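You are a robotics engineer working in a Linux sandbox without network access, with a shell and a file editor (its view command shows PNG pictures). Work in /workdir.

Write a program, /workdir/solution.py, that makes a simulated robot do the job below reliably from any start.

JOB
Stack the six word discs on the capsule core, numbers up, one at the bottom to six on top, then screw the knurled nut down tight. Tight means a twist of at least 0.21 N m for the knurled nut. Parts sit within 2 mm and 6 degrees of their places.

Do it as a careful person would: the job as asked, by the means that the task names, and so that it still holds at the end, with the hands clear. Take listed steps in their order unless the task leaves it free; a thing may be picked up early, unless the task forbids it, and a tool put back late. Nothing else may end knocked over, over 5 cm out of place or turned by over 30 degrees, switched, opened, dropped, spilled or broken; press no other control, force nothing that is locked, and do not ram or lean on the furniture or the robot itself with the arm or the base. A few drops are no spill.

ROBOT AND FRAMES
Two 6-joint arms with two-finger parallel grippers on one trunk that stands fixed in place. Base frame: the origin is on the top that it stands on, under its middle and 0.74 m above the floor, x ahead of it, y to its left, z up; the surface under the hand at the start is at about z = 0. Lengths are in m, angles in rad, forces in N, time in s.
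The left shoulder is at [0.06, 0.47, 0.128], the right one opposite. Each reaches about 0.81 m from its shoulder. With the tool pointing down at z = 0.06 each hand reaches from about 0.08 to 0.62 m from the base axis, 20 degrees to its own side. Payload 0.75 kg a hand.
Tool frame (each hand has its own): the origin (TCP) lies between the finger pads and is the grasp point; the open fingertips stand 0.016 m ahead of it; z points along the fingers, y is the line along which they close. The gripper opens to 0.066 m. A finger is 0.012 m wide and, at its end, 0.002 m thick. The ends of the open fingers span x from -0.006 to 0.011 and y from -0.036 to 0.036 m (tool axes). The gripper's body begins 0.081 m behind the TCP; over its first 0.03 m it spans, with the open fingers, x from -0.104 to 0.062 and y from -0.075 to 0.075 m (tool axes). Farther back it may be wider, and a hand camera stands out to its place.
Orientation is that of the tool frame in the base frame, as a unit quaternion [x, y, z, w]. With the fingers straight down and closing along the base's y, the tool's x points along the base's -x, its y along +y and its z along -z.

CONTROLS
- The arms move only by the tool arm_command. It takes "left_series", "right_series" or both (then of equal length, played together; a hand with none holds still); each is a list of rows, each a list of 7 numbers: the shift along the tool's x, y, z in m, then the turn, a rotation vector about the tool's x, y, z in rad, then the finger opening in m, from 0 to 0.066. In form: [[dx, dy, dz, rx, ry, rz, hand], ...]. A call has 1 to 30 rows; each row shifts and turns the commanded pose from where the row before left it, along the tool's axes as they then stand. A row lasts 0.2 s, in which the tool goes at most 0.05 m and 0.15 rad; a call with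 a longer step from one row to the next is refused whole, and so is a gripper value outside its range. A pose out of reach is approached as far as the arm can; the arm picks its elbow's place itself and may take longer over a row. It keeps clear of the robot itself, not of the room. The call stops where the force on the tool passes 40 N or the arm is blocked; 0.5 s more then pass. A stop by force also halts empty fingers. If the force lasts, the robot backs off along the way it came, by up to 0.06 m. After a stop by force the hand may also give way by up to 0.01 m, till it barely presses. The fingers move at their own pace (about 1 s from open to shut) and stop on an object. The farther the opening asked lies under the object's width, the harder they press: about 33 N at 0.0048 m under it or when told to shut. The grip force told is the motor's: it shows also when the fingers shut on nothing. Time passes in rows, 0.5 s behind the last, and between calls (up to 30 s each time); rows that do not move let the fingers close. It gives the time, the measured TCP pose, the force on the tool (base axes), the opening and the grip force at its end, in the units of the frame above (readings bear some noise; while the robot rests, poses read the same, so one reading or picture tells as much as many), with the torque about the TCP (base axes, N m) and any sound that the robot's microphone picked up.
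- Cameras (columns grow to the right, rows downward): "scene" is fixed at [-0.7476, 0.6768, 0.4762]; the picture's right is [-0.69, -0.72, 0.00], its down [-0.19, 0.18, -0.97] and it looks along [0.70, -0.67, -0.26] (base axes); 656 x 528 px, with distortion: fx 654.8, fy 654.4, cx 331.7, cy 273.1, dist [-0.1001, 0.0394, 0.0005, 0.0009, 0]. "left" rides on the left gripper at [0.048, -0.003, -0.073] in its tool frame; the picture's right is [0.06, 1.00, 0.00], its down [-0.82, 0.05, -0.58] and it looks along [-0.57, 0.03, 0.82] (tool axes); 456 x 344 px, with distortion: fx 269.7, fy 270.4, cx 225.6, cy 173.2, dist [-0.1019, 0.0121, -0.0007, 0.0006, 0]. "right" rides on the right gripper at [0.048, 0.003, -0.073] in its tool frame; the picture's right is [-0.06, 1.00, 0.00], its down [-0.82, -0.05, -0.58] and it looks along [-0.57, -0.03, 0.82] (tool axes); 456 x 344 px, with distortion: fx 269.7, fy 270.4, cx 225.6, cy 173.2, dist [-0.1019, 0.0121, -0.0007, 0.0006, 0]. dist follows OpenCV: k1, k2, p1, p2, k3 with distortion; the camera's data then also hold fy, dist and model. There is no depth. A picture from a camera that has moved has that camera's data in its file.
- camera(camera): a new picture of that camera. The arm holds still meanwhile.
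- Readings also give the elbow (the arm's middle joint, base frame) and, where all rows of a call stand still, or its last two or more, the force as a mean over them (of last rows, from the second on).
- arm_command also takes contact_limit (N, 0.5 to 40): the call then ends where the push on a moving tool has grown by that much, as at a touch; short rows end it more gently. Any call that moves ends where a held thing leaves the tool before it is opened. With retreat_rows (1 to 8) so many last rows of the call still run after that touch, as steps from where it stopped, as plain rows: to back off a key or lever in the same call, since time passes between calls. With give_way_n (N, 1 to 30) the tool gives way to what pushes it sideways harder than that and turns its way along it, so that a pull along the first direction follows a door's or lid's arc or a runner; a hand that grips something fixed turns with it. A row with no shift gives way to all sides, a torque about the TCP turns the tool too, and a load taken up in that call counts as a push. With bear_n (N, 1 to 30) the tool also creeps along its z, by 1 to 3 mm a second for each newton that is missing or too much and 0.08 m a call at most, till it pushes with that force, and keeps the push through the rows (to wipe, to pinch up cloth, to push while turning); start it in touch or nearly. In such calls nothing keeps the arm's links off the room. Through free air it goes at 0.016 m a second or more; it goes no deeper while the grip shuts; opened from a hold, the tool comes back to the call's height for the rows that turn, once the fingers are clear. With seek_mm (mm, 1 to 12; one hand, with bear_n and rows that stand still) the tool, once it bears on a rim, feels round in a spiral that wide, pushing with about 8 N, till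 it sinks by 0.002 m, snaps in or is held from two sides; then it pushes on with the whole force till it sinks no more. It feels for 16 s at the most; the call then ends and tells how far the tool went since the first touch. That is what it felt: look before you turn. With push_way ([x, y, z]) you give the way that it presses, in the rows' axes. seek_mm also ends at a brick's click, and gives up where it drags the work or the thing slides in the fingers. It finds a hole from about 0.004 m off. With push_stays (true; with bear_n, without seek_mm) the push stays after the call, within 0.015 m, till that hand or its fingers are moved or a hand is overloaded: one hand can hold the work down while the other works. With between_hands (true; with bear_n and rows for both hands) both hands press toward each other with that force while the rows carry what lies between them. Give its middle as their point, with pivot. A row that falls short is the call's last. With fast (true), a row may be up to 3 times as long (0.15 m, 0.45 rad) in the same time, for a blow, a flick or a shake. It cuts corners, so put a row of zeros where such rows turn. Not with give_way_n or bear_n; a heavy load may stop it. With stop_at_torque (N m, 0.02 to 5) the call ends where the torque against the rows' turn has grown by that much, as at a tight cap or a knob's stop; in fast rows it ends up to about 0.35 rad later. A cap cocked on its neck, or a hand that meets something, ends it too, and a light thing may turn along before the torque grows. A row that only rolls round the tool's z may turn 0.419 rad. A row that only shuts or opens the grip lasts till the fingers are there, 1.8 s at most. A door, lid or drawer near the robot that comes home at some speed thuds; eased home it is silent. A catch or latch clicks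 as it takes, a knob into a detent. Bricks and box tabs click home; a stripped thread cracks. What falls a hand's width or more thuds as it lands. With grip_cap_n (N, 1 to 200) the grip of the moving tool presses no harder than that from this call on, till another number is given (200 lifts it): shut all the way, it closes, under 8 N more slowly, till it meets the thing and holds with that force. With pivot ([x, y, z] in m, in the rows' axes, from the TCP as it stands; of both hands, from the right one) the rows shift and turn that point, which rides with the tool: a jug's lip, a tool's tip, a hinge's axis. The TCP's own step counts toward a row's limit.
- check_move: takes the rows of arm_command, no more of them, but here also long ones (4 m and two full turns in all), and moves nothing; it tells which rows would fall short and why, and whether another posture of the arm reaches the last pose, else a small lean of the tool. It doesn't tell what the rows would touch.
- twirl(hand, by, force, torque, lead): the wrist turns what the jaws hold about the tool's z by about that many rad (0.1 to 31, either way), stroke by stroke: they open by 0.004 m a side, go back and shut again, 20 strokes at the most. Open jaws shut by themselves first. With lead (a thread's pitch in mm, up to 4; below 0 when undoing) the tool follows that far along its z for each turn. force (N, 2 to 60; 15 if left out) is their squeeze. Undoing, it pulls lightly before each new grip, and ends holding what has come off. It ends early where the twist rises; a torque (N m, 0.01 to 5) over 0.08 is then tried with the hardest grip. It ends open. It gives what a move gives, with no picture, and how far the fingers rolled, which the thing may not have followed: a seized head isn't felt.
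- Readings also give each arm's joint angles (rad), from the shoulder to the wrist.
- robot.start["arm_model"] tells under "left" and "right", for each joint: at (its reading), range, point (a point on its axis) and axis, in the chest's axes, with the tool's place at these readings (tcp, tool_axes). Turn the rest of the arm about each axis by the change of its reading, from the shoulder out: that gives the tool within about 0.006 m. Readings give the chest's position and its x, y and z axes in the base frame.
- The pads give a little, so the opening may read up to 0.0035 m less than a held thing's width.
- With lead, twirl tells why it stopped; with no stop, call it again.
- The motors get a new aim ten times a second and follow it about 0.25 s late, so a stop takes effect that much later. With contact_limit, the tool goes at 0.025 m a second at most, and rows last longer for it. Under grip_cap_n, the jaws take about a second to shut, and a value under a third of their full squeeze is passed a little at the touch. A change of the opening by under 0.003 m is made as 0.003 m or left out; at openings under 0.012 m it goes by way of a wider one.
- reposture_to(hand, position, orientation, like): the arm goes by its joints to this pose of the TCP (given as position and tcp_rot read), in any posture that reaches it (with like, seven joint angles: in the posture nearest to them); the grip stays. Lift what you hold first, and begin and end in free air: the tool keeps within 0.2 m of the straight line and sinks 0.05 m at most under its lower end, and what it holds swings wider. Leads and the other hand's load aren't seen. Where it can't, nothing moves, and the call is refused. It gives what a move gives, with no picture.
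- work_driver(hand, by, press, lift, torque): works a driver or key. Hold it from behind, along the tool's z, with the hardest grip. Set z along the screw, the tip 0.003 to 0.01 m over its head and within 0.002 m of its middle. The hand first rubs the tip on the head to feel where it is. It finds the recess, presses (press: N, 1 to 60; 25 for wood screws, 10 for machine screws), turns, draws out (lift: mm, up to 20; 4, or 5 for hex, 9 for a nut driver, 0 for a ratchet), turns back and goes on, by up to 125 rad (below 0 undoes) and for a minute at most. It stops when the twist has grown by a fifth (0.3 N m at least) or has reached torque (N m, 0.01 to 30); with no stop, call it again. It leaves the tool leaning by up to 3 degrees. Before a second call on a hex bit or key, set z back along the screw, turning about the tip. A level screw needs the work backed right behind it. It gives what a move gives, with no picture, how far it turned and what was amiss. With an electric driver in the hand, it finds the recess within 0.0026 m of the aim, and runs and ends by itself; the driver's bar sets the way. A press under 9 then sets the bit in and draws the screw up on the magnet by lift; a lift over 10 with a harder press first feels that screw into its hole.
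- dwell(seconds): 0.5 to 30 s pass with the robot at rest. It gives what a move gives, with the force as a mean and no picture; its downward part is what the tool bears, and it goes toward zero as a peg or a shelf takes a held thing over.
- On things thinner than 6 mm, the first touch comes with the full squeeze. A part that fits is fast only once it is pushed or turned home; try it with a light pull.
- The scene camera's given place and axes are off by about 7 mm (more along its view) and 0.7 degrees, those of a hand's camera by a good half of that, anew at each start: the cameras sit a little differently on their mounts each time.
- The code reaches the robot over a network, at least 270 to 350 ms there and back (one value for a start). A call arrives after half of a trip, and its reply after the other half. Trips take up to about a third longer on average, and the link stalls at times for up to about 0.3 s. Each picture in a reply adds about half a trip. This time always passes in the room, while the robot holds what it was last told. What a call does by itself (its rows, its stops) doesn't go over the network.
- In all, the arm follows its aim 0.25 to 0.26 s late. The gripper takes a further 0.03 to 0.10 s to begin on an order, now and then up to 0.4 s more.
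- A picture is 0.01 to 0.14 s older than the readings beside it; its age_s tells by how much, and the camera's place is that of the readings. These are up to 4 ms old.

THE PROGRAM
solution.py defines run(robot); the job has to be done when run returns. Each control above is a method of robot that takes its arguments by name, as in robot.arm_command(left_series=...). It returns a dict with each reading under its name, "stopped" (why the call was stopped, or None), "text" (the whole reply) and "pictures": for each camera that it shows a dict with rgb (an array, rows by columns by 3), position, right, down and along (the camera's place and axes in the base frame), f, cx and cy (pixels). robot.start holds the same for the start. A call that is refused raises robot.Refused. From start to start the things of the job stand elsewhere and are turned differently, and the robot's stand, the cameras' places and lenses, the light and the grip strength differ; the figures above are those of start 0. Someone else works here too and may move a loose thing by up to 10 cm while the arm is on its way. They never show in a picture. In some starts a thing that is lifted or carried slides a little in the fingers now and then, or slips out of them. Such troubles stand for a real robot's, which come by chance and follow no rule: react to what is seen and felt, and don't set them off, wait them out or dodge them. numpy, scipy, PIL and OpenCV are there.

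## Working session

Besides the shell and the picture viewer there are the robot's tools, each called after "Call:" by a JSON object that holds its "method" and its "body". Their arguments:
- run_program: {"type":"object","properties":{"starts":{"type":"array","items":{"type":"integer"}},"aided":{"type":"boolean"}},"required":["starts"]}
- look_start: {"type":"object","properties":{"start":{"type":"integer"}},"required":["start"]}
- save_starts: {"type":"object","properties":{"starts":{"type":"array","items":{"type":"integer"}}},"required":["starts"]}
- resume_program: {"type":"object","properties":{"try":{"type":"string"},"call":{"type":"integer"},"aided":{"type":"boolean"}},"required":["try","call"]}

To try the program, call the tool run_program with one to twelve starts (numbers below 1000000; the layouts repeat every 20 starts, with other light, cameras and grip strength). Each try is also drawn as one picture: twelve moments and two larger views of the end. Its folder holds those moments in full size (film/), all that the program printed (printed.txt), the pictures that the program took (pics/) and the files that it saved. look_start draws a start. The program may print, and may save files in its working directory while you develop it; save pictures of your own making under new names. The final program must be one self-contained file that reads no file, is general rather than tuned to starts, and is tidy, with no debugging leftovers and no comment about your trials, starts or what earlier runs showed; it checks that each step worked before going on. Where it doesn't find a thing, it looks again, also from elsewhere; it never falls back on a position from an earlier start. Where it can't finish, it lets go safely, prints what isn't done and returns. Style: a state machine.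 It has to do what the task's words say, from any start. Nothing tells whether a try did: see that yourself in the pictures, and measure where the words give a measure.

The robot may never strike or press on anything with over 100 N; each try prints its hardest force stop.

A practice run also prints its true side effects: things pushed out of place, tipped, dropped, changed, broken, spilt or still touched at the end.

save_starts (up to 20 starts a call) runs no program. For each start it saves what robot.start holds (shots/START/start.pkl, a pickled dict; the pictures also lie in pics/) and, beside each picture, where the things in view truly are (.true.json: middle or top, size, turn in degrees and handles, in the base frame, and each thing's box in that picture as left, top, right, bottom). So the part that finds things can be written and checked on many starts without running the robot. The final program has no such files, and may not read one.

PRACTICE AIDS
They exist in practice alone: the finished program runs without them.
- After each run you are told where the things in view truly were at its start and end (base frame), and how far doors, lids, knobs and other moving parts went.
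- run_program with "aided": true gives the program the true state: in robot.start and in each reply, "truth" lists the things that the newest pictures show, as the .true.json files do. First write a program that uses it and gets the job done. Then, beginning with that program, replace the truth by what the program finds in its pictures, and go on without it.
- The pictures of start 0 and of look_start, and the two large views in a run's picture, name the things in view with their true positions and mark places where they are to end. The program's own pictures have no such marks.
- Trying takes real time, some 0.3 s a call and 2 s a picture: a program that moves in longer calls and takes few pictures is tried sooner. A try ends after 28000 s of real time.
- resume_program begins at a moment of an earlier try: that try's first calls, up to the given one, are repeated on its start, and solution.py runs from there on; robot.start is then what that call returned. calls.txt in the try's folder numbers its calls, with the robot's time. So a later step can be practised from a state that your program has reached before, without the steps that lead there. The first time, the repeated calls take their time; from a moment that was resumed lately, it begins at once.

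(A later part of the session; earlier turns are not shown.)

```bash
cd /workdir; cat src/40_job.py
```

```text
# ---------------------------------------------------------------- the job

class State(Enum):
    PREPARE = auto()
    FIND_CORE = auto()
    FIND_PART = auto()
    PICK = auto()
    ALIGN = auto()
    THREAD_DISC = auto()
    SEAT_NUT = auto()
    RUN_DOWN = auto()
    TIGHTEN = auto()
    INSPECT = auto()
    SET_DOWN = auto()
    RECOVER = auto()
    FINISH = auto()
    END = auto()


class Job:
    """The state machine. Each state does its step, checks it and gives the next state."""

    def __init__(self, robot):
        self.robot = robot
        self.arms, self.arm, self.lean = [], None, 0.0
        self.holder, self.levelled = None, None   # the holder's pose; the arm that measured it
        self.sightings, self.hints = [], []       # parts seen so far; places worth a look
        self.part, self.tries = 1, 0              # the part that is due; failed tries at it
        self.target, self.held = None, None       # its pose where it lies; in the tool frame
        self.strokes, self.twists = 0, []         # strokes at the nut; twists that it has taken
        self.done = False

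    def run(self):
        steps = {State.PREPARE: self.prepare, State.FIND_CORE: self.find_core, State.FIND_PART: self.find_part,
                 State.PICK: self.pick, State.ALIGN: self.align, State.THREAD_DISC: self.thread_disc,
                 State.SEAT_NUT: self.seat_nut, State.RUN_DOWN: self.run_down, State.TIGHTEN: self.tighten,
                 State.INSPECT: self.inspect, State.SET_DOWN: self.set_down, State.RECOVER: self.recover,
                 State.FINISH: self.finish}
        state = State.PREPARE
        while state is not State.END:
            try:
                state = steps[state]()
            except (Trouble, self.robot.Refused) as trouble:
                print(f"{state.name}, {part_name(self.part)}: {trouble}")
                self.tries += 1
                state = State.RECOVER if self.tries < MOST_TRIES else State.FINISH

    # ------------------------------------------------------------ finding things

    def prepare(self):
        """Draw both hands back from the leaflet and to their sides, where they overlook the table."""
        self.arms = self.arms or [Arm(self.robot, side) for side in ("left", "right")]
        for arm in self.arms:
            self.arm = arm
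            x, y, z = arm.pose.position
            arm.go(Pose(np.array([min(x, PARKING[0]), y, max(z, PARKING[2])]), arm.pose.axes))
            arm.park()
        return State.FIND_CORE

    def find_core(self):
        pictures = [arm.look() for arm in self.arms]
        fits = [find_holder(picture) for picture in pictures]
        for arm, position in self.sweep():
            if any(fits):
                break
            fits = [find_holder(self.look_from(arm, position))]
        if not any(fits):
            raise Trouble("the core's holder is nowhere to be seen")
        self.holder = max(filter(None, fits), key=lambda fit: fit.support * fit.visible).pose
        for picture in pictures:
            self.note(picture)
        return State.FIND_PART

    def find_part(self):
        """Look about until two views agree on where the part lies, then choose the arm for it."""
        sweep, followed = self.sweep(), []
        while (sighting := self.confirmed_sighting()) is None:
            hints = self.hints + [seen.pose.position for seen in reversed(self.sightings) if seen.part == self.part]
            hints = [hint for hint in hints if all(flat_distance(hint, other) > 0.03 for other in followed)]
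            if hints and len(followed) < 6:
                followed.append(hints[0])
                views = self.views_of(hints[0])
            elif sweep:
                views = [sweep.pop(0)]
            else:
                raise Trouble("it is nowhere to be seen")
            for arm, position in views:
                self.note(self.look_from(arm, position))
        self.target, self.hints = sighting.pose, []
        leans = {arm: self.lean_for(arm) for arm in self.arms}
        self.use(min(self.arms, key=lambda arm: leans[arm] - 0.03 * (arm is self.arm)))
        self.lean = leans[self.arm]
        if self.levelled is not self.arm:
            self.note(self.view_core())
        return State.PICK

    def sweep(self):
        """Viewpoints that together cover the table, as pairs of an arm and a position."""
        return [(arm, np.array([0.22, y * arm.outward, 0.2]))
                for arm in sorted(self.arms, key=lambda arm: arm is not self.arm) for y in (0.03, 0.12, 0.21, 0.3, 0.39)]

    def views_of(self, point):
        """Two viewpoints over a place, short of where the leaflet may stand."""
        arm = self.arm if point[1] * self.arm.outward > -0.03 else self.arms[int(point[1] < 0)]
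        return [(arm, np.array([np.clip(point[0], 0.16, 0.26), np.clip(point[1], -0.36, 0.36) + aside, 0.17]))
                for aside in (-0.035, 0.035)]

    def look_from(self, arm, position):
        self.use(arm)
        arm.travel(Pose(position, arm.stance()))
        return arm.look()

    def use(self, arm):
        if arm is not self.arm:
            self.arm.park()
            self.arm = arm

    def behind_core(self, picture):
        """The pixels hidden by the fingers, or by the core and what is on it."""
        return picture.fingers | picture.mask([self.holder.place(prism(0.018, 0.012, CORE_TIP))], 2)

    def note(self, picture):
        found = [seen for seen in find_parts(picture, self.behind_core(picture))
                 if flat_distance(seen.pose.position, self.holder.position) > 0.02]
        self.sightings += found
        return found

    def confirmed_sighting(self):
        """The latest sighting of the part that a view from elsewhere bears out, or None."""
        sightings = [seen for seen in self.sightings if seen.part == self.part]
        for seen in reversed(sightings):
            if any(np.linalg.norm(other.eye - seen.eye) > 0.05
                   and np.linalg.norm(other.pose.position - seen.pose.position) < 0.025 for other in sightings):
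                return seen
        return None

    def forget(self, place):
        self.sightings = [seen for seen in self.sightings
                          if seen.part != self.part or flat_distance(seen.pose.position, place) > 0.04]
        self.hints.append(place)

    def lean_for(self, arm):
        """The least lean of the tool with which this arm reaches both the part and the core."""
        places = (self.target.position + UP * 0.03, self.holder.position * [1, 1, 0] + UP * 0.075)
        for lean in np.arange(0, MOST_LEAN, 0.02):
            if all(arm.chain.stretch(Pose(place, arm.stance(lean))) < EASY_STRETCH for place in places):
                return float(lean)
        return MOST_LEAN

    def view_core(self):
        """Look at the core from above and measure its holder afresh; gives the picture."""
        arm = self.arm
        for aside, height in ((0.03, 0.11), (0.0, 0.14), (0.07, 0.16)):
            arm.travel(Pose(self.holder.position * [1, 1, 0] + [0, aside * arm.outward, height], arm.stance(self.lean)))
            picture = arm.look()
            fit = find_holder(picture)
            if fit:
                self.holder, self.levelled = arm.level(fit.pose), arm
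                picture.camera, picture.tool = arm.pose.carry(arm.mount), arm.pose
                return picture
        raise Trouble("the core's holder does not show from above")

    def track_holder(self, picture, covers, turn_slack, search):
        """Refit the holder, of which the stack and these solids hide some."""
        stack = self.holder.place(prism(DISC_RADIUS, CORE_SEAT, self.stack_top()))
        fit = fit_holder(picture, self.holder, covers + [stack], turn_slack, search)
        if fit.support < 0.6:
            raise Trouble("the core's holder does not show clearly")
        return fit.pose

    def stack_top(self):
        """The height on which the part that is due will rest."""
        return CORE_SEAT + DISC_THICKNESS * (self.part - 1)

    # ------------------------------------------------------------ fetching a part

    def pick(self):
        arm, hold = self.arm, NUT_HOLD if self.part == NUT else DISC_HOLD
        stance, arm.opening = arm.stance(self.lean), PICK_OPENING

        def grasp(height=0.0):
            return Pose(self.target.position + UP * height - stance @ hold, stance)

        arm.travel(grasp(0.07 - self.target.position[2]))
        self.recognise(arm.look())
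        arm.go(grasp(0.035), grasp(FINGERTIP - hold[2] + 0.006), pace=0.012)
        self.track_target(arm.look(), 0.008)
        arm.go(grasp(), pace=0.006)
        arm.settle(grasp().position, 0.0012, 0.0015)
        self.track_target(arm.look(), 0.004)
        arm.settle(grasp().position, 0.0012, 0.0015)
        arm.grip(0.0, grip_cap_n=FULL_SQUEEZE)
        self.forget(self.target.position)
        if not self.gripping():
            raise Trouble(f"the fingers shut to {arm.gap * 1000:.0f} mm")
        self.held = arm.pose.relative(self.target)
        self.track_held(arm.look())
        return State.ALIGN

    def recognise(self, picture):
        """Make sure from close by that the target is the part that is due, with its number up."""
        expected = self.target.position
        self.forget(expected)
        found = self.note(picture) + [identify(picture, expected, self.behind_core(picture), 0.015)]
        for seen in found:
            if seen and seen.part == self.part and flat_distance(seen.pose.position, expected) < 0.035:
                if self.part != NUT and not seen.printed:
                    raise Trouble("it shows no number")
                self.target = seen.pose
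                return
        raise Trouble("it does not show where it was seen before")

    def track_target(self, picture, search):
        fit = fit_part(picture, self.part, self.target, picture.fingers, search, search, 0.05)
        if not fits_well(self.part, fit):
            raise Trouble("it does not show under the fingers")
        self.target = fit.pose

    def track_held(self, picture):
        """Measure how the part lies in the fingers; gives the solid that it fills."""
        fit = fit_held(picture, self.part, self.arm.pose.carry(self.held))
        if not self.gripping() or not fits_well(self.part, fit):
            raise Trouble("it does not show between the fingers")
        self.held = self.arm.pose.relative(fit.pose)
        return fit.pose.place(part_solid(self.part))

    def gripping(self):
        return self.arm.opening == 0 and -0.0045 < self.arm.gap - 2 * part_radius(self.part) < 0.002

    def carrying(self, underside):
        """The tool's pose that holds the part level, with the middle of its underside at this place."""
        stance = self.arm.stance(self.lean)
        axes = swing_onto(stance @ self.held.axes[:, 2], UP) @ stance
        return Pose(underside + UP * part_height(self.part) - axes @ self.held.position, axes)

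    def over_tip(self, height, aside=0.0):
        return self.carrying(self.holder.place(UP * CORE_TIP) + [0, aside * self.arm.outward, height])

    def off_tip(self):
        """The way from the core's tip to the middle of the held part's underside."""
        return self.arm.pose.carry(self.held).place(-UP * part_height(self.part)) - self.holder.place(UP * CORE_TIP)

    def align(self):
        """Bring the part level over the core's tip, measuring both in the same pictures."""
        arm = self.arm
        arm.travel(self.over_tip(0.025, 0.0 if self.part == NUT else 0.03))
        picture = arm.look()
        self.holder = arm.level(self.track_holder(picture, [self.track_held(picture)], (0.03, 0.03, 0.05), 0.01))
        hover = self.over_tip(0.011)
        if slant(-hover.axes) > MOST_LEAN or arm.chain.stretch(hover) > LONGEST_STRETCH:
            return State.SET_DOWN
        arm.go(self.over_tip(0.02), hover, pace=0.008)
        picture = arm.look()
        self.holder = self.track_holder(picture, [self.track_held(picture)], 0.005, 0.003)
        if slant(arm.pose.carry(self.held).axes) > 0.06:
            raise Trouble("it hangs askew in the fingers")
        return State.SEAT_NUT if self.part == NUT else State.THREAD_DISC

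    def lower_over_tip(self, depth):
        """Steer the part down until it is this far past the tip; tells whether it got there untouched."""
        for _ in range(30):
            miss = self.off_tip()
            if miss[2] < -depth:
                return True
            if miss[2] < 0.003 and self.arm.force[2] > BEARING_FORCE - 2:
                return False
            entered = miss[2] < -0.001
            centred = np.hypot(miss[0], miss[1]) < 0.001 + 0.25 * max(miss[2], 0)
            self.arm.nudge(-miss * [1, 1, 0] * (not entered) - UP * 0.002 * (entered or centred))
        raise Trouble("the hand does not come to rest over the core")

    def thread_disc(self):
        """Slide the disc down the core and let go as low as the fingertips allow."""
        arm = self.arm
        if not self.lower_over_tip(0.005):
            arm.feel_for_hole()
            if not self.lower_over_tip(0.005):
                raise Trouble("it catches on the core's tip")
        arm.nudge(UP * min(0.0, self.stack_top() + 0.006 - CORE_TIP - self.off_tip()[2]), 3)
        picture = arm.look()
        self.holder = self.track_holder(picture, [self.track_held(picture)], 0.005, 0.003)
        miss = self.off_tip()
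        if np.hypot(miss[0], miss[1]) > 0.004 or miss[2] > -0.002:
            raise Trouble("it is not on the core")
        self.release()
        return State.INSPECT

    def release(self):
        self.held = None
        self.arm.grip(WIDE_OPEN)

    def set_down(self):
        """Lay the part on a free piece of the table, to take it anew."""
        self.tries += 1
        self.lay_down()
        return State.FIND_PART if self.tries < MOST_TRIES else State.FINISH

    def lay_down(self):
        arm, core = self.arm, self.holder.position
        taken = [core, self.target.position] + [seen.pose.position for seen in self.sightings]
        spots = [np.array([x, y, core[2]]) for x in np.arange(0.14, 0.27, 0.02) for y in np.arange(-0.3, 0.31, 0.02)]
        spots = [spot for spot in spots if arm.chain.stretch(Pose(spot + UP * 0.03, arm.stance(self.lean))) < EASY_STRETCH]
        spot = max(spots, key=lambda spot: min(0.08, *(flat_distance(spot, other) for other in taken))
                   - 0.01 * flat_distance(spot, core))
        arm.travel(self.carrying(spot + UP * 0.02))
        arm.go(self.carrying(spot + UP * 0.004), pace=0.006)
        arm.settle(self.carrying(spot).position, 0.01, 0.001)
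        self.release()
        self.hints = [spot]

    # ------------------------------------------------------------ the nut

    def seat_nut(self):
        """Set the nut on the core's tip and start its thread."""
        arm = self.arm
        self.lower_over_tip(0.003)
        arm.feel_for_hole()
        miss = self.off_tip()
        if np.hypot(miss[0], miss[1]) > 0.004 or not self.gripping():
            raise Trouble("it does not sit on the core's tip")
        self.held, self.strokes = None, 0
        return self.stroke()

    def stroke(self):
        """Turn the nut as far as the wrist goes, pressing on it while the thread starts."""
        self.strokes += 1
        press = {"bear_n": 3} if self.strokes <= 2 else {}
        stop = self.arm.roll(WRIST_SWING - self.arm.angles[5], 0.3, stop_at_torque=SEATING_TWIST,
                             grip_cap_n=LIGHT_SQUEEZE, **press)
        return State.TIGHTEN if stop else State.RUN_DOWN

    def run_down(self):
        if self.strokes >= MOST_STROKES:
            self.strokes = 0
            raise Trouble("it turns on without seating")
        self.regrip_nut(LIGHT_SQUEEZE)
        return self.stroke()

    def tighten(self):
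        """Turn in small steps with the hardest grip, until the fingers begin to slip."""
        arm = self.arm
        self.regrip_nut(FULL_SQUEEZE)
        start, readings, means = arm.pose.position, [], [0.0]
        while len(readings) < 24 and means[-1] < MOST_TWIST and flat_distance(arm.pose.position, start) < 0.0012:
            stop = arm.roll(0.04, rest=2)
            if stop:
                raise Trouble(stop)
            readings.append(arm.moment[2])
            means.append(sum(readings[-3:]) / 3)
            if max(means) > 2 * SEATING_TWIST and np.argmax(means) < len(means) - 4:
                break
        if max(means) < SEATING_TWIST + WRIST_FRICTION:
            return State.RUN_DOWN
        self.twists.append(max(means) - WRIST_FRICTION)
        if len(self.twists) < 2 or (len(self.twists) < 5 and max(self.twists) < TIGHT_TWIST + 0.02):
            return State.TIGHTEN
        self.release()
        return State.INSPECT

    def regrip_nut(self, squeeze):
        """Open, swing the wrist back, centre the fingers on the nut by sight and shut them."""
        arm, place = self.arm, self.arm.pose.position
        arm.grip(WIDE_OPEN)
        arm.settle(place, 0.005, 0.005)
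        stop = arm.roll(-WRIST_SWING - arm.angles[5])
        if stop:
            raise Trouble(stop)
        nut = self.nut_on_core(arm.look())
        if nut is None:
            raise Trouble("it does not show on the core")
        goal = np.r_[(nut.position - arm.pose.axes[:, 0] * 0.001)[:2], self.holder.position[2] + SCREWING_HEIGHT]
        if not (arm.settle(goal, 0.0012, 0.0015) or arm.settle(goal, 0.002, 0.003)):
            raise Trouble("the fingers do not come to rest around it")
        arm.grip(0.0, grip_cap_n=squeeze)
        if not self.gripping():
            raise Trouble(f"the fingers shut to {arm.gap * 1000:.0f} mm")

    def nut_on_core(self, picture):
        """The pose of the nut's top if the picture shows it on the core, else None."""
        top = self.holder.place(UP * (NUT_STARTED + NUT_SEATED) / 2)
        fit = fit_part(picture, NUT, upright(top), picture.fingers, 0.007, 0.008)
        if not fits_well(NUT, fit) or read_face(picture, fit.pose, picture.fingers)[1] > 1.2 * LEAST_PRINT:
            return None
        self.holder = self.track_holder(picture, [fit.pose.place(prism(DISC_RADIUS, -0.02, 0.0))], 0.005, 0.005)
        return fit.pose

    # ------------------------------------------------------------ checks and troubles

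    def inspect(self):
        """See what is on top of the core, and go on from there."""
        picture = self.view_core()
        if self.part == NUT:
            return self.inspect_nut(picture)
        top = self.holder.place(UP * (self.stack_top() + DISC_THICKNESS))
        fit = fit_part(picture, self.part, upright(top), picture.fingers, 0.004, 0.012, 0.05)
        colour, marks = read_face(picture, fit.pose, picture.fingers)
        if fits_well(self.part, fit) and marks > LEAST_PRINT and (disc_by_colour(colour) or GREY_DISC) == self.part:
            if fit.pose.position[2] > top[2] + 0.005:
                raise Trouble("it hangs high on the core")
            self.part, self.tries, self.hints = self.part + 1, 0, []
        else:
            self.note(picture)
        return State.FIND_PART

    def inspect_nut(self, picture):
        nut = self.nut_on_core(picture)
        if nut is None:
            self.twists = []
            self.note(picture)
            return State.FIND_PART
        top = self.holder.local(nut.position)
        if self.twists and np.hypot(top[0], top[1]) < 0.0025 and top[2] < NUT_SEATED + 0.0035:
            self.done = max(self.twists) >= TIGHT_TWIST
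            return State.FINISH
        self.tries += 1
        if self.tries >= MOST_TRIES:
            return State.FINISH
        place = np.r_[nut.position[:2], self.holder.position[2] + SCREWING_HEIGHT]
        self.arm.go(Pose(place + UP * 0.035, self.arm.stance()), Pose(place, self.arm.stance()), pace=0.01)
        return State.RUN_DOWN

    def recover(self):
        """Keep a part that is still in the fingers; otherwise let go and take stock."""
        if self.holder is None:
            return State.PREPARE
        if self.held is not None and self.gripping():
            return State.ALIGN if self.tries % 3 else State.SET_DOWN
        place, lost = self.arm.pose.position, self.held is not None
        self.release()
        self.hints.insert(0, place)
        return State.INSPECT if lost or flat_distance(place, self.holder.position) < 0.06 else State.FIND_PART

    def finish(self):
        """Let go of everything, draw the hand clear and tell what is left undone."""
        try:
            if self.held is not None and self.gripping():
                self.lay_down()
            if self.arm:
                self.release()
                self.arm.park()
        except (Trouble, self.robot.Refused) as trouble:
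            print(f"The hand could not be drawn clear: {trouble}")
        if self.done:
            print(f"Done: six discs are stacked and the nut has taken a twist of about {max(self.twists):.2f} N m.")
        else:
            left = [f"stacking disc {disc}" for disc in range(self.part, NUT)] + ["screwing the knurled nut down tight"]
            print("Not done:", ", ".join(left))
        return State.END


def run(robot):
    Job(robot).run()
```

```bash
cd /workdir; cat dev/build.py dev/trace.py dev/tail.py dev/lib.py dev/lg.py dev/q2.py dev/q4.py dev/c4.py; ls runs | tail -20
```

```text
import sys,glob
# usage: build.py [final | extra dev files...]
parts=sorted(glob.glob('/workdir/src/*.py'))
s=''.join(open(p).read() for p in parts)
if sys.argv[1:]!=['final']:
    for f in ['dev/trace.py']+sys.argv[1:]+['dev/tail.py']: s+='\n\n'+open('/workdir/'+f).read()
open('/workdir/solution.py','w').write(s)
import pickle, traceback, time as _time
np.set_printoptions(precision=1, suppress=True, linewidth=220)
LOG=[]; CALLS=[0]; TRUTH={}; VERBOSE=[True]; LAST={}
def mm(v): return np.round(np.asarray(v)*1000,1)
def deg(R): return np.round(np.degrees(turn_vector(R)),1)
class Spy:
    def __init__(s,robot): s._r=robot; s.start=robot.start; s.Refused=robot.Refused; LOG.append(('start',robot.start)); TRUTH['now']=robot.start.get('truth')
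    def __getattr__(s,name):
        f=getattr(s._r,name)
        def call(**k):
            r=f(**k); CALLS[0]+=1; LAST['time']=r.get('time',LAST.get('time'))
            if name=='camera': TRUTH['now']=r.get('truth'); LAST['pic']=r['pictures']
            else: LOG.append((name,k,r,CALLS[0]))
            if r.get('stopped') or name not in('camera','arm_command') or any(w in r['text'] for w in('sound','heard','reach')):
                print('   !![%d] %s:'%(CALLS[0],name),r.get('stopped'),{a:b for a,b in r.items() if not a.startswith(('left_','right_','chest','stopped')) and a not in('text','pictures','truth') and 'joints allow' not in a})
            return r
        return call

_look=Arm.look
def look(self):
    p=_look(self); p.call=CALLS[0]
    LOG.append(('look',self.side,LAST['pic'][self.side],[(q.position,q.axes) for q in(p.camera,p.tool)],p.gap,TRUTH['now'],CALLS[0]))
    return p
Arm.look=look
_glide=Arm.glide
def glide(self,goals,pace,**o):
    s=_glide(self,goals,pace,**o); g=goals[-1]
    if VERBOSE[0]: print('   [%d] %s -> %s err %s %s F %s gap %.1f'%(CALLS[0],self.side[0],mm(g.position),mm(self.pose.position-g.position),deg(self.pose.axes@g.axes.T),self.force,self.gap*1000))
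    return s
Arm.glide=glide
def show(tag,f,frame=None):
    p=f.pose if frame is None else frame.relative(f.pose)
    print('   [%d] %s s%.2f v%.2f %s axis %s'%(CALLS[0],tag,f.support,f.visible,mm(p.position),np.round(np.degrees(p.axes[:2,2]),1)))
def pp(p): return '%s ax %s'%(mm(p.position),np.round(np.degrees(p.axes[:2,2]),1))
def truth():
    return ' | '.join('%s %s y%.0f t%s'%(t['name'].split()[1][:4],(np.array(t['centre'])*1000).round().astype(int),t['yaw'],t['tilt']) for t in TRUTH['now'] or [] if t['name'] in('knurled nut','capsule core') or (t['name']=='word disc' and t['centre'][2]>0.0365))
def hook(cls,name,before=None,after=None):
    f=getattr(cls,name)
    def g(self,*a,**k):
        if before: before(self,*a)
        r=f(self,*a,**k)
        if after: after(self,r,*a)
        return r
    setattr(cls,name,g)
def spyfn(name):
    f=globals()[name]
    def g(*a,**k):
        r=f(*a,**k); LAST[name]=r; LAST[name+' args']=a; return r
    globals()[name]=g
for _n in('fit_part','fit_held','fit_holder','find_holder','read_face','fit_fingers'): spyfn(_n)
def say(s): print('   [%d] %s'%(CALLS[0],s))
def sv(f): return 's%.2f v%.2f'%(f.support,f.visible)
for _s in State:
    if hasattr(Job,_s.name.lower()):
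        hook(Job,_s.name.lower(),before=lambda j,_n=_s.name: (print('== %s part %d [%d] t %s cpu %.0f'%(_n,j.part,CALLS[0],LAST.get('time'),_time.process_time())),LOG.append(('state',_n,j.part,CALLS[0],j.holder and (j.holder.position,j.holder.axes)))))
hook(Arm,'calibrate',after=lambda a,r,p: say('%s mount %s n%d'%(a.side,mm(a.mount.position),len(a.mounts))))
hook(Arm,'settle',after=lambda a,r,p,*_: say('settle %s miss %s F %s'%(r,mm(a.pose.position-p),a.force)))
hook(Arm,'grip',after=lambda a,r,o: say('grip %.0f gap %.1f force %s at %s'%(o*1000,a.gap*1000,[x for x in LOG if x[0]=='arm_command'][-1][2][a.side+'_grasp_force'],mm(a.pose.position))))
hook(Arm,'roll',after=lambda a,r,*_: say('roll q7 %.3f lead %.3f at %s F %s M %s'%(a.angles[5],a.command[5]-a.angles[5],mm(a.pose.position),a.force,np.round(a.moment*100))))
hook(Arm,'feel_for_hole',after=lambda a,r: say('seek %s F %s'%([v for k,v in LOG[-1][2].items() if 'first touch' in k],a.force)))
hook(Job,'note',after=lambda j,r,p: say('note '+' '.join('%d%s%s'%(s.part,'' if s.printed or s.part==NUT else '?',mm(s.pose.position).round().astype(int)) for s in r)))
hook(Job,'pick',before=lambda j: say('arm %s lean %.2f target %s'%(j.arm.side,j.lean,mm(j.target.position))))
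hook(Job,'view_core',after=lambda j,r: say('holder %s %s tilt %s'%(sv(LAST['find_holder']),pp(LAST['find_holder'].pose),deg(j.arm.tilt))))
hook(Job,'recognise',after=lambda j,r,p: say('recognised '+pp(j.target)))
hook(Job,'track_target',after=lambda j,r,*a: say('target %s %s tool %s'%(sv(LAST['fit_part']),pp(j.target),pp(j.arm.pose.relative(j.target)))))
hook(Job,'track_held',after=lambda j,r,*a: say('held %s %s'%(sv(LAST['fit_held']),pp(j.held))))
hook(Job,'track_holder',after=lambda j,r,*a: say('holder %s %s'%(sv(LAST['fit_holder']),pp(r))))
hook(Job,'off_tip',after=lambda j,r: say('    e %s F %s'%(mm(r),j.arm.force)))
hook(Job,'nut_on_core',after=lambda j,r,p: say('nut %s marks %.3f in holder %s  %s'%(sv(LAST['fit_part']),LAST['read_face'][1],r and mm(r.position-j.holder.position),truth())))
hook(Job,'inspect',after=lambda j,r: say('inspected %s top %s %s'%(sv(LAST['fit_part']),mm(LAST['fit_part'].pose.position-j.holder.position),LAST['read_face'][1])))
hook(Job,'tighten',after=lambda j,r: say('twists %s'%np.round(np.array(j.twists)*100)))
_run=run
def run(robot):
    try: _run(Spy(robot))
    except Exception: print(traceback.format_exc())
    pickle.dump(LOG,open('log.pkl','wb'))
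exec(open('/workdir/dev/lg.py').read().split("if __name__")[0])
def pics(run):
    """pictures with the state, part and last known holder"""
    part=st=holder=None
    for x in load(run):
        if x[0]=='state': st,part=x[1],x[2]; holder=x[4] and Pose(*x[4])
        if x[0]=='look':
            p=Picture(x[2],Pose(*x[3][0]),Pose(*x[3][1]),x[4]); p.side=x[1]; p.truth=x[5]; p.call=x[6]; p.run=run; p.state=st; p.part=part; p.holder=holder; yield p
def held_sets(run):
    cur=None; out=[]
    for p in pics(run):
        if 0.02<p.gap<0.032:
            if p.state=='PICK': cur=(p.part,p,[]); out.append(cur)
            elif cur: cur[2].append(p)
    return out
def zoom(p,pos,pts=None,k=4,w=60,label=''):
    px=p.project(pos); M=np.array([[k,0,w*k-k*px[0]],[0,k,w*k-k*px[1]]]); im=cv2.warpAffine(bgr(p,' '),M,(int(2*w*k),int(2*w*k)),flags=cv2.INTER_CUBIC)
    if pts is not None:
        for u,v in p.project(pts)@M[:,:2].T+M[:,2]: cv2.circle(im,(int(round(u)),int(round(v))),1,(0,0,255),-1)
    cv2.putText(im,'%s %d %s'%(p.run[4:],p.call,label),(2,12),0,.45,(0,255,255),1); return im
import sys,pickle,glob,time; sys.path.insert(0,'/workdir/dev')
exec(''.join(open(f).read() for f in sorted(glob.glob('/workdir/src/*.py'))))
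from mont import mont
np.set_printoptions(precision=1,suppress=True,linewidth=220)
def mm(v): return np.round(np.asarray(v)*1000,1)
def load(run):
    f=glob.glob(f'/workdir/runs/{run}*/log.pkl')[0]; return pickle.load(open(f,'rb'))
def looks(run):
    for x in load(run):
        if x[0]=='look':
            p=Picture(x[2],Pose(*x[3][0]),Pose(*x[3][1]),x[4]); p.side=x[1]; p.truth=x[5]; p.call=x[6]; p.extra=x[7] if len(x)>7 else None; yield p
def bgr(p,label=None):
    im=np.ascontiguousarray(p.image[:,:,::-1]).astype(np.uint8); cv2.putText(im,label or f'{p.call} {p.side}',(3,12),0,0.45,(0,255,255),1); return im
def dots(im,p,pts,col=(0,0,255),s=1):
    for u,v in p.project(pts): cv2.circle(im,(int(round((u+.5)*s-.5)),int(round((v+.5)*s-.5))),0 if s<2 else 1,col,-1)
if __name__=='__main__':
    want=[int(a) for a in sys.argv[2:]]
    ims=[bgr(p) for p in looks(sys.argv[1]) if p.call in want]
    mont(ims,'/workdir/dev/m.png',min(4,len(ims)),1)
import sys
exec(open('/workdir/dev/lg.py').read().split("if __name__")[0])
L=load(sys.argv[1]); want=[int(a) for a in sys.argv[2:]]
for x in L:
    if x[0] in('arm_command','twirl','dwell') and x[3] in want:
        print('-----',x[3]); print('\n'.join(l for l in x[2]['text'].split('\n') if not l.startswith(('left_','chest')))); print([k for k in x[2] if not k.startswith(('left_','right_'))])
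exec(open("/workdir/dev/lib.py").read())
# replay commands: per call, commanded joints vs measured
run,side,lo,hi=sys.argv[1],sys.argv[2],int(sys.argv[3]),int(sys.argv[4])
L=load(run); st=L[0][1]; ch=Chain(st['arm_model'][side],np.array(st['chest position']))
def rd(r): 
    P=Pose(np.array(r[side+'_position']),Rotation.from_quat(r[side+'_tcp_rot']).as_matrix()); return P,ch.inverse(P,np.array(r[side+'_joint angles'])[ch.driven])
aim,cmd=rd(st); np.set_printoptions(precision=3)
for x in L:
    if x[0]=='arm_command' and side+'_series' in x[1]:
        path=[]
        for row in x[1][side+'_series']:
            aim=aim.carry(Pose(np.array(row[:3]),turn(row[3:6]))); cmd=ch.inverse(aim,cmd); path.append((cmd,ch.stretch(aim),aim.position))
        P,q=rd(x[2])
        if lo<=x[3]<=hi:
            for c,s,p in path[-7:]: print('      ',c,'%.4f'%s,mm(p))
            print(x[3],'q',q,'lead',cmd-q,'stretch %.4f'%ch.stretch(P),mm(P.position),x[2]['stopped'],'reach' in x[2]['text'])
        if x[2]['stopped'] or 'out of reach' in x[2]['text']: aim,cmd=P,q
exec(open('/workdir/dev/shots.py').read())
import time
def oldlooks(run):
    L=pickle.load(open(glob.glob(f'/workdir/runs/{run}*/log.pkl')[0],'rb'))
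    for i,(t,r) in enumerate(L):
        if 'last' in r:
            for h,d in r['pictures'].items():
                if h=='scene': continue
                l=r['last']; tool=Pose(np.array(l[h+'_position']),Rotation.from_quat(l[h+'_tcp_rot']).as_matrix())
                p=Picture(d,camera_pose(d),tool,l[h+'_finger_gap']); p.side=h; p.call=i; p.truth=r.get('truth'); yield p
pics=[('s',shot(s,h)) for s in range(20) for h in('left','right')]
for run in['005_start0','005_start2','005_start3','005_start5']: pics+=[(run,p) for p in oldlooks(run)]
pics+=[('009',p) for p in looks('009') if p.gap>.04]+[('017',p) for p in looks('017') if p.gap>.04 and p.call<40]

ims=[]; t0=time.time()
for tag,p in pics:
    T=[t for t in p.truth or [] if t['name'] in('word disc','knurled nut')]; F=find_parts(p,p.fingers)
    def crop(pos,label,col):
        px=p.project(pos); w=int(.024/p.pixel_size(pos)); k=110/(2*w); M=np.array([[k,0,55-k*px[0]],[0,k,55-k*px[1]]]); im=cv2.warpAffine(bgr(p,' '),M,(110,110),flags=cv2.INTER_CUBIC)
        cv2.putText(im,label,(1,10),0,.36,col,1); cv2.putText(im,'%s %d r%d'%(tag[:3],p.call,100*np.linalg.norm(pos-p.camera.position)),(1,106),0,.36,(0,255,255),1); ims.append(im)
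    match=lambda f,t: np.linalg.norm(p.project(np.array(t['centre']))-p.project(f.pose.position))<max(30,.02/p.pixel_size(f.pose.position)) and (t['name']=='knurled nut')==(f.part==NUT)
    for f in F:
        if not any(match(f,t) for t in T): crop(f.pose.position,'false %d z%d'%(f.part,f.pose.position[2]*1000),(0,0,255))
    for t in T:
        c=np.array(t['centre'])
        if t['name']=='knurled nut' and not any(match(f,t) for f in F) and p.shows(p.project(c)[None],p.fingers)[0] and c[2]<.02: crop(c,'missed',(0,255,0))
print((time.time()-t0)/len(pics)); mont(ims,'/workdir/dev/m.png',15,1)
005_start2
005_start3
005_start5
006_start21
006_start30
007_start21
008_start21
009_start21
010_start21
011_start21
012_start21
013_start21
014_start21
015_start21
016_start21
017_start21
018_start0
018_start13
018_start18
018_start5
```

```bash
cd /workdir; ls runs/018_start5; head -120 runs/018_start5/printed.txt | cut -c1-200
```

```text
calls.txt
film
film.png
log.pkl
pics
printed.txt
solution.py
== PREPARE part 1 [0] t None cpu 0
   [3] l -> [240.   21.3 220. ] err [-0.3 -1.3 -2.4] [ 0.2  0.  -0.2] F [  5.6 -13.    5.5] gap 65.9
   [4] l -> [240. 380. 220.] err [-0.3  4.1 -3.1] [-0.2 -0.2  0.6] F [ 4.  -3.5  2.1] gap 65.9
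   [5] r -> [ 240.  -300.7  310.2] err [ 0.3 -0.2 -0.9] [-0.1 -0.  -0.2] F [3.3 3.4 3.6] gap 65.9
   [6] r -> [ 240. -380.  220.] err [ 0.7 -1.8 -0.3] [-0.  -0.3  0. ] F [3.3 2.5 3.7] gap 65.9
== FIND_CORE part 1 [6] t 12.4 cpu 0
   [7] left mount [ 46.5  -0.9 -73.4] n1
   [8] right mount [ 46.3   1.1 -73.3] n1
   [8] note 
   [8] note 
== FIND_PART part 1 [8] t 12.4 cpu 2
   [9] r -> [220. -30. 200.] err [-3.   1.1 -3.6] [-1.3 -0.5  0.2] F [ -3.6 -10.6  -3.6] gap 65.9
   [10] right mount [ 46.3   1.1 -73.3] n2
   [10] note 6[251  15  16] 1[199 -15  23] 3[170  37  24] 2[280 -37  15] 4[222  63  27] 5[227 -66  20]
   [11] r -> [198.7 -50.  170. ] err [1.  0.3 0.7] [0.4 0.2 0.2] F [ 3.3 10.1  1.5] gap 65.9
   [12] right mount [ 46.3   1.1 -73.3] n3
   [12] note 5[228 -68  17] 1[199 -16  23] 3[171  36  24] 6[251  11  22] 2[280 -39  16] 4[223  63  23]
   [13] r -> [198.7  20.  170. ] err [ 0.2 -1.  -0.7] [-0.3  0.2  0.3] F [ -2.2 -11.   -3.7] gap 65.9
   [14] note 6[250  13  16] 3[170  36  22] 4[221  64  22] 1[198 -16  19]
   [15] r -> [ 286.  -163.2  110. ] err [1.6 0.4 2.5] [ 0.5 -0.6  0.2] F [4.4 6.3 0.2] gap 65.9
   [16] holder s0.91 v1.00 [ 279.6 -142.6   -0.1] ax [ 0.7 -1.6] tilt [-1.6 -0.7  0. ]
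   [16] note 5[237 -71  22] 1[209 -18  22] 2[289 -42  21] 6[262   9  23] 7[ 422 -146   49]
   [16] arm right lean 0.00 target [198.3 -15.6  19.2]
== PICK part 1 [16] t 28.6 cpu 5
   [17] r -> [198.3 -13.1  79.5] err [-2.3 -0.5 -3. ] [-0.4  0.3 -0.5] F [0.3 0.  2.9] gap 48.0
   [18] note 1[203 -21  19] 3[175  32  18] 2[284 -46  16] 4[228  59  18]
   [18] recognised [203.2 -21.   18.6] ax [0. 0.]
   [19] r -> [203.2 -18.5  40.6] err [2.  0.5 1. ] [ 0.4 -0.   0.2] F [0.2 1.6 2.7] gap 48.0
   [20] target s1.00 v1.00 [205.  -20.6  18.6] ax [0.6 0.2] tool [ 2.7  0.2 23. ] ax [-0.6 -0.6]
   [21] r -> [205.  -18.1  28.1] err [-0.3  0.6 -0.6] [-0.2  0.1  0.2] F [1.9 1.9 3. ] gap 48.0
   [21] settle True miss [-0.3  0.6 -0.6] F [1.9 1.9 3. ]
   [22] target s1.00 v1.00 [205.7 -20.8  18.3] ax [0.6 0.5] tool [ 3.3 -1.   9.2] ax [-0.3 -0.5]
   [24] settle True miss [-1.1  0.2 -1. ] F [0.7 0.8 1.9]
   [25] grip 0 gap 28.3 force 20.6 at [204.4 -19.2  25.6]
   [26] held s1.00 v0.72 [ 1.8 -0.1  7.5] ax [ 0.3 -0.2]
== ALIGN part 1 [26] t 42.2 cpu 5
   [27] r -> [ 281.  -174.    82.8] err [-0.4  0.1  2.8] [0.3 0.2 0.2] F [1.  2.3 1. ] gap 28.3
   [28] held s0.93 v0.72 [ 1.4 -0.   8.2] ax [0.9 0.2]
   [28] holder s0.92 v0.47 [ 282.6 -146.8    0.2] ax [0.3 0.6]
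   [29] r -> [ 283.1 -144.2   70.7] err [0.1 0.6 1. ] [ 0.  -0.5 -0.2] F [0.8 0.3 3.1] gap 28.3
   [30] held s0.80 v0.71 [ 2.8 -0.   6.9] ax [ 2.1 -0. ]
   [30] holder s0.87 v0.56 [ 281.4 -146.4   -0.9] ax [ 0.  -0.1]
== THREAD_DISC part 1 [30] t 49.0 cpu 5
   [30]     e [ 1.8 -0.  14.8] F [0.8 0.3 3.1]
   [31]     e [ 0.6  0.4 11.9] F [1.4 0.2 3.1]
   [32]     e [ 0.1  0.1 10. ] F [1.7 0.8 3.2]
   [33]     e [-0.2 -0.3  7.5] F [0.2 0.  2.8]
   [34]     e [ 0.1 -0.2  5.8] F [0.6 0.7 2.7]
   [35]     e [0.2 0.5 3.6] F [1.1 0.5 2.5]
   [36]     e [-0.3  0.1  1.9] F [1.3 1.1 2.9]
   [37]     e [-0.1  0.1  0.9] F [0.6 0.7 6. ]
   [38] seek [[0.0007, -0.0002, -0.0085]] F [1.1 1.6 8.6]
   [38]     e [ 0.7 -0.4 -7.6] F [1.1 1.6 8.6]
   [38]     e [ 0.7 -0.4 -7.6] F [1.1 1.6 8.6]
THREAD_DISC, disc 1: it does not show between the fingers
== RECOVER part 1 [40] t 75.0 cpu 6
   [41] grip 66 gap 65.9 force 0.1 at [ 282.8 -145.    33.9]
== INSPECT part 1 [41] t 77.2 cpu 6
   [42] r -> [ 281.4 -176.4  110. ] err [-0.5 -0.9  0.7] [-0.1  0.3 -0. ] F [ 3.6  6.2 -1.4] gap 65.9
   [43] holder s0.89 v1.00 [ 282.8 -144.3   -0.1] ax [-0.  -0.8] tilt [-1.8 -1.  -0. ]
   [43] note 5[239 -71  22] 2[291 -50  28]
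   [43] inspected s0.91 v1.00 top [-20.2 203.7 -13.6] 0.21452511847019196
== FIND_PART part 1 [43] t 79.4 cpu 7
   [44] r -> [ 260.  -177.9  170. ] err [-2.9 -0.9  1. ] [-0.3  0.3 -0. ] F [ 0.8  0.5 -4.9] gap 65.9
   [45] note 5[236 -72  24] 6[260   4  27] 2[289 -37  14] 3[181  29  27] 4[233  55  28]
   [46] r -> [ 260.  -107.9  170. ] err [-0.3 -1.3 -2. ] [ 0.1  0.2 -0. ] F [-1.9 -3.7 -2. ] gap 65.9
   [47] note 5[234 -72  22] 6[258   8  23] 2[286 -43  22] 3[179  30  26] 4[230  57  26]
   [48] r -> [198.3 -50.6 170. ] err [1.3 1.1 1.3] [-0.1 -0.1  0.3] F [-2.6 -8.  -3.2] gap 65.9
   [49] note 5[230 -73  20] 6[254   7  22] 3[174  30  22] 2[282 -45  20] 4[225  58  22]
   [50] r -> [198.3  19.4 170. ] err [ 0.2 -0.9 -1.8] [-0.1 -0.2  0. ] F [ -3.3 -11.5  -3.8] gap 65.9
   [51] note 6[253   8  17] 3[172  31  21] 4[224  60  20]
   [52] r -> [220. -30. 200.] err [ 2.3 -1.2  2.5] [ 0.2 -0.6 -0.3] F [ 3.8 10.3  2.1] gap 65.9
   [53] note 6[253   8  23] 3[173  31  23] 2[282 -43  21] 4[225  64  15]
   [54] r -> [ 220. -120.  200.] err [-0.4  1.   1.5] [0.6 0.2 0.2] F [3.1 7.7 1.6] gap 65.9
   [55] note 5[232 -72  24] 6[255   5  28] 2[283 -46  27] 3[174  38  15] 4[227  55  29]
   [56] r -> [ 220. -210.  200.] err [-0.7  0.1  0. ] [ 0.3  0.3 -0.2] F [3.9 6.4 1.9] gap 65.9
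   [57] note 5[234 -75  28] 2[289 -36  14] 7[ 359 -235   24] 3[171  77 -16] 6[258   3  29] 4[231  72  14]
   [58] r -> [ 220. -300.  200.] err [ 2.4  0.6 -0.5] [-0.5 -0.1  0.2] F [3.5 3.3 0.8] gap 65.9
   [59] note 5[238 -74  29] 2[294 -27  14]
   [60] r -> [ 220. -390.  200.] err [-0.5  0.1  0. ] [ 0.4  0.2 -0. ] F [2.7 1.6 2.7] gap 65.9
   [61] note 
   [62] r -> [ 240. -380.  220.] err [-2.1 -1.1 -0.8] [-0.4  0.2 -0.3] F [-3.3 -0.5 -4.4] gap 65.9
   [63] l -> [220.  30. 200.] err [-6.4 -1.4  0. ] [ 0.5 -0.6 -0.4] F [-3.   9.8 -3.2] gap 65.9
   [64] left mount [ 46.5  -0.9 -73.4] n1
   [64] note 6[259   5  27] 3[178  26  25] 5[237 -75  29] 2[288 -46  28] 4[230  55  24]
   [65] l -> [220. 120. 200.] err [-1.  -3.2  1.5] [-0.6  0.3 -0.1] F [ 3.6 -7.8  3. ] gap 65.9
   [66] left mount [ 46.5  -0.9 -73.4] n2
   [66] note 6[260   8  29] 3[180  29  28] 4[231  57  26] 5[238 -72  29] 2[289 -44  29]
   [67] l -> [220. 210. 200.] err [ 1.1  2.5 -1. ] [0.1 0.2 0.1] F [ 4.3 -5.9  2.1] gap 65.9
   [68] left mount [ 46.5  -0.9 -73.4] n3
   [68] note 6[260  11  29] 4[231  62  29] 2[293 -59  15] 5[239 -87  15]
   [69] l -> [220. 300. 200.] err [-1.2 -1.6 -0.2] [ 0.   0.  -0.2] F [ 2.9 -4.2  1.2] gap 65.9
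   [70] note 4[232  65  29] 3[177 -18 -15] 6[259  36  45]
   [71] l -> [220. 390. 200.] err [-1.4  0.1 -0.4] [-0.3  0.5  0.2] F [ 3.4 -2.   2.6] gap 65.9
   [72] note 
FIND_PART, disc 1: it is nowhere to be seen
== RECOVER part 1 [72] t 124.8 cpu 14
   [73] grip 66 gap 65.9 force 0.0 at [218.3 390.3 199.3]
== FIND_PART part 1 [73] t 126.7 cpu 14
   [74] l -> [218.6 325.  170. ] err [ 0.4 -2.3 -0.8] [-0.2  0.1  0.2] F [-3.1  3.3 -2.5] gap 65.9
   [75] note 
   [76] l -> [218.6 395.  170. ] err [-1.6  1.2  1.3] [-0.1  0.4  0.1] F [ 4.5 -2.1  2. ] gap 65.9
   [77] note 
   [78] l -> [240. 380. 220.] err [-0.6 -0.7 -2. ] [-0.1  0.2 -0. ] F [-2.3  0.8 -4.3] gap 65.9
   [79] r -> [ 260.  -177.9  170. ] err [ 2.3  0.9 -0.1] [-0.4 -0.5  0.4] F [-3.2 -6.2 -1.1] gap 65.9
   [80] note 5[236 -72  24] 6[260   5  26] 2[289 -37  15] 3[181  29  27] 4[231  71  15]
   [81] r -> [ 260.  -107.9  170. ] err [-3.5  0.2  0. ] [-0.1  0.1 -0. ] F [-2.9 -5.7 -2.3] gap 65.9
   [82] note 6[257   2  31] 5[234 -72  23] 2[286 -43  22] 3[178  29  26] 4[230  57  26]
   [83] r -> [198.3 -50.6 170. ] err [-2.4 -1.3  0.1] [ 0.1  0.3 -0. ] F [-2.4 -7.7 -1.8] gap 65.9
   [84] note 5[230 -73  20] 3[174  30  22] 6[255   9  16] 2[282 -45  20] 4[227  62  15]
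   [85] r -> [198.3  19.4 170. ] err [ 0.9  1.5 -0.4] [-0.3 -0.2  0.2] F [ -3.8 -10.8  -3.9] gap 65.9
   [86] note 6[254   9  17] 3[173  32  21] 4[224  60  20]
   [87] r -> [ 240. -380.  220.] err [ 0.5  0.1 -1.2] [ 1.2 -0.3 -0.4] F [4.  2.5 2.1] gap 65.9
   [88] l -> [220.  30. 200.] err [-3.7 -1.5  1. ] [ 0.2 -0.6  0.2] F [-2.9  8.6 -3.3] gap 65.9
   [89] note 6[258   4  27] 3[178  26  26] 5[235 -67  42] 2[288 -46  28] 4[229  55  24] 7[ 370 -237   19]
   [90] l -> [220. 120. 200.] err [ 1.9 -2.4  1.1] [-0.5  0.2 -0.2] F [ 4.1 -8.5  2.5] gap 65.9
   [91] note 6[260   8  29] 3[180  29  28] 4[231  57  26] 5[238 -72  29]
   [92] l -> [220. 210. 200.] err [-0.3  0.8  0.5] [-0.2 -0.1  0.2] F [ 2.9 -7.   2.5] gap 65.9
   [93] note 6[258  24  43] 4[232  61  29] 3[179  19  14] 2[294 -59  15] 5[ 241 -108    0]
   [94] l -> [220. 300. 200.] err [-1.5  0.3  0.3] [ 0.3  0.3 -0.2] F [ 2.2 -3.8  1.6] gap 65.9
```

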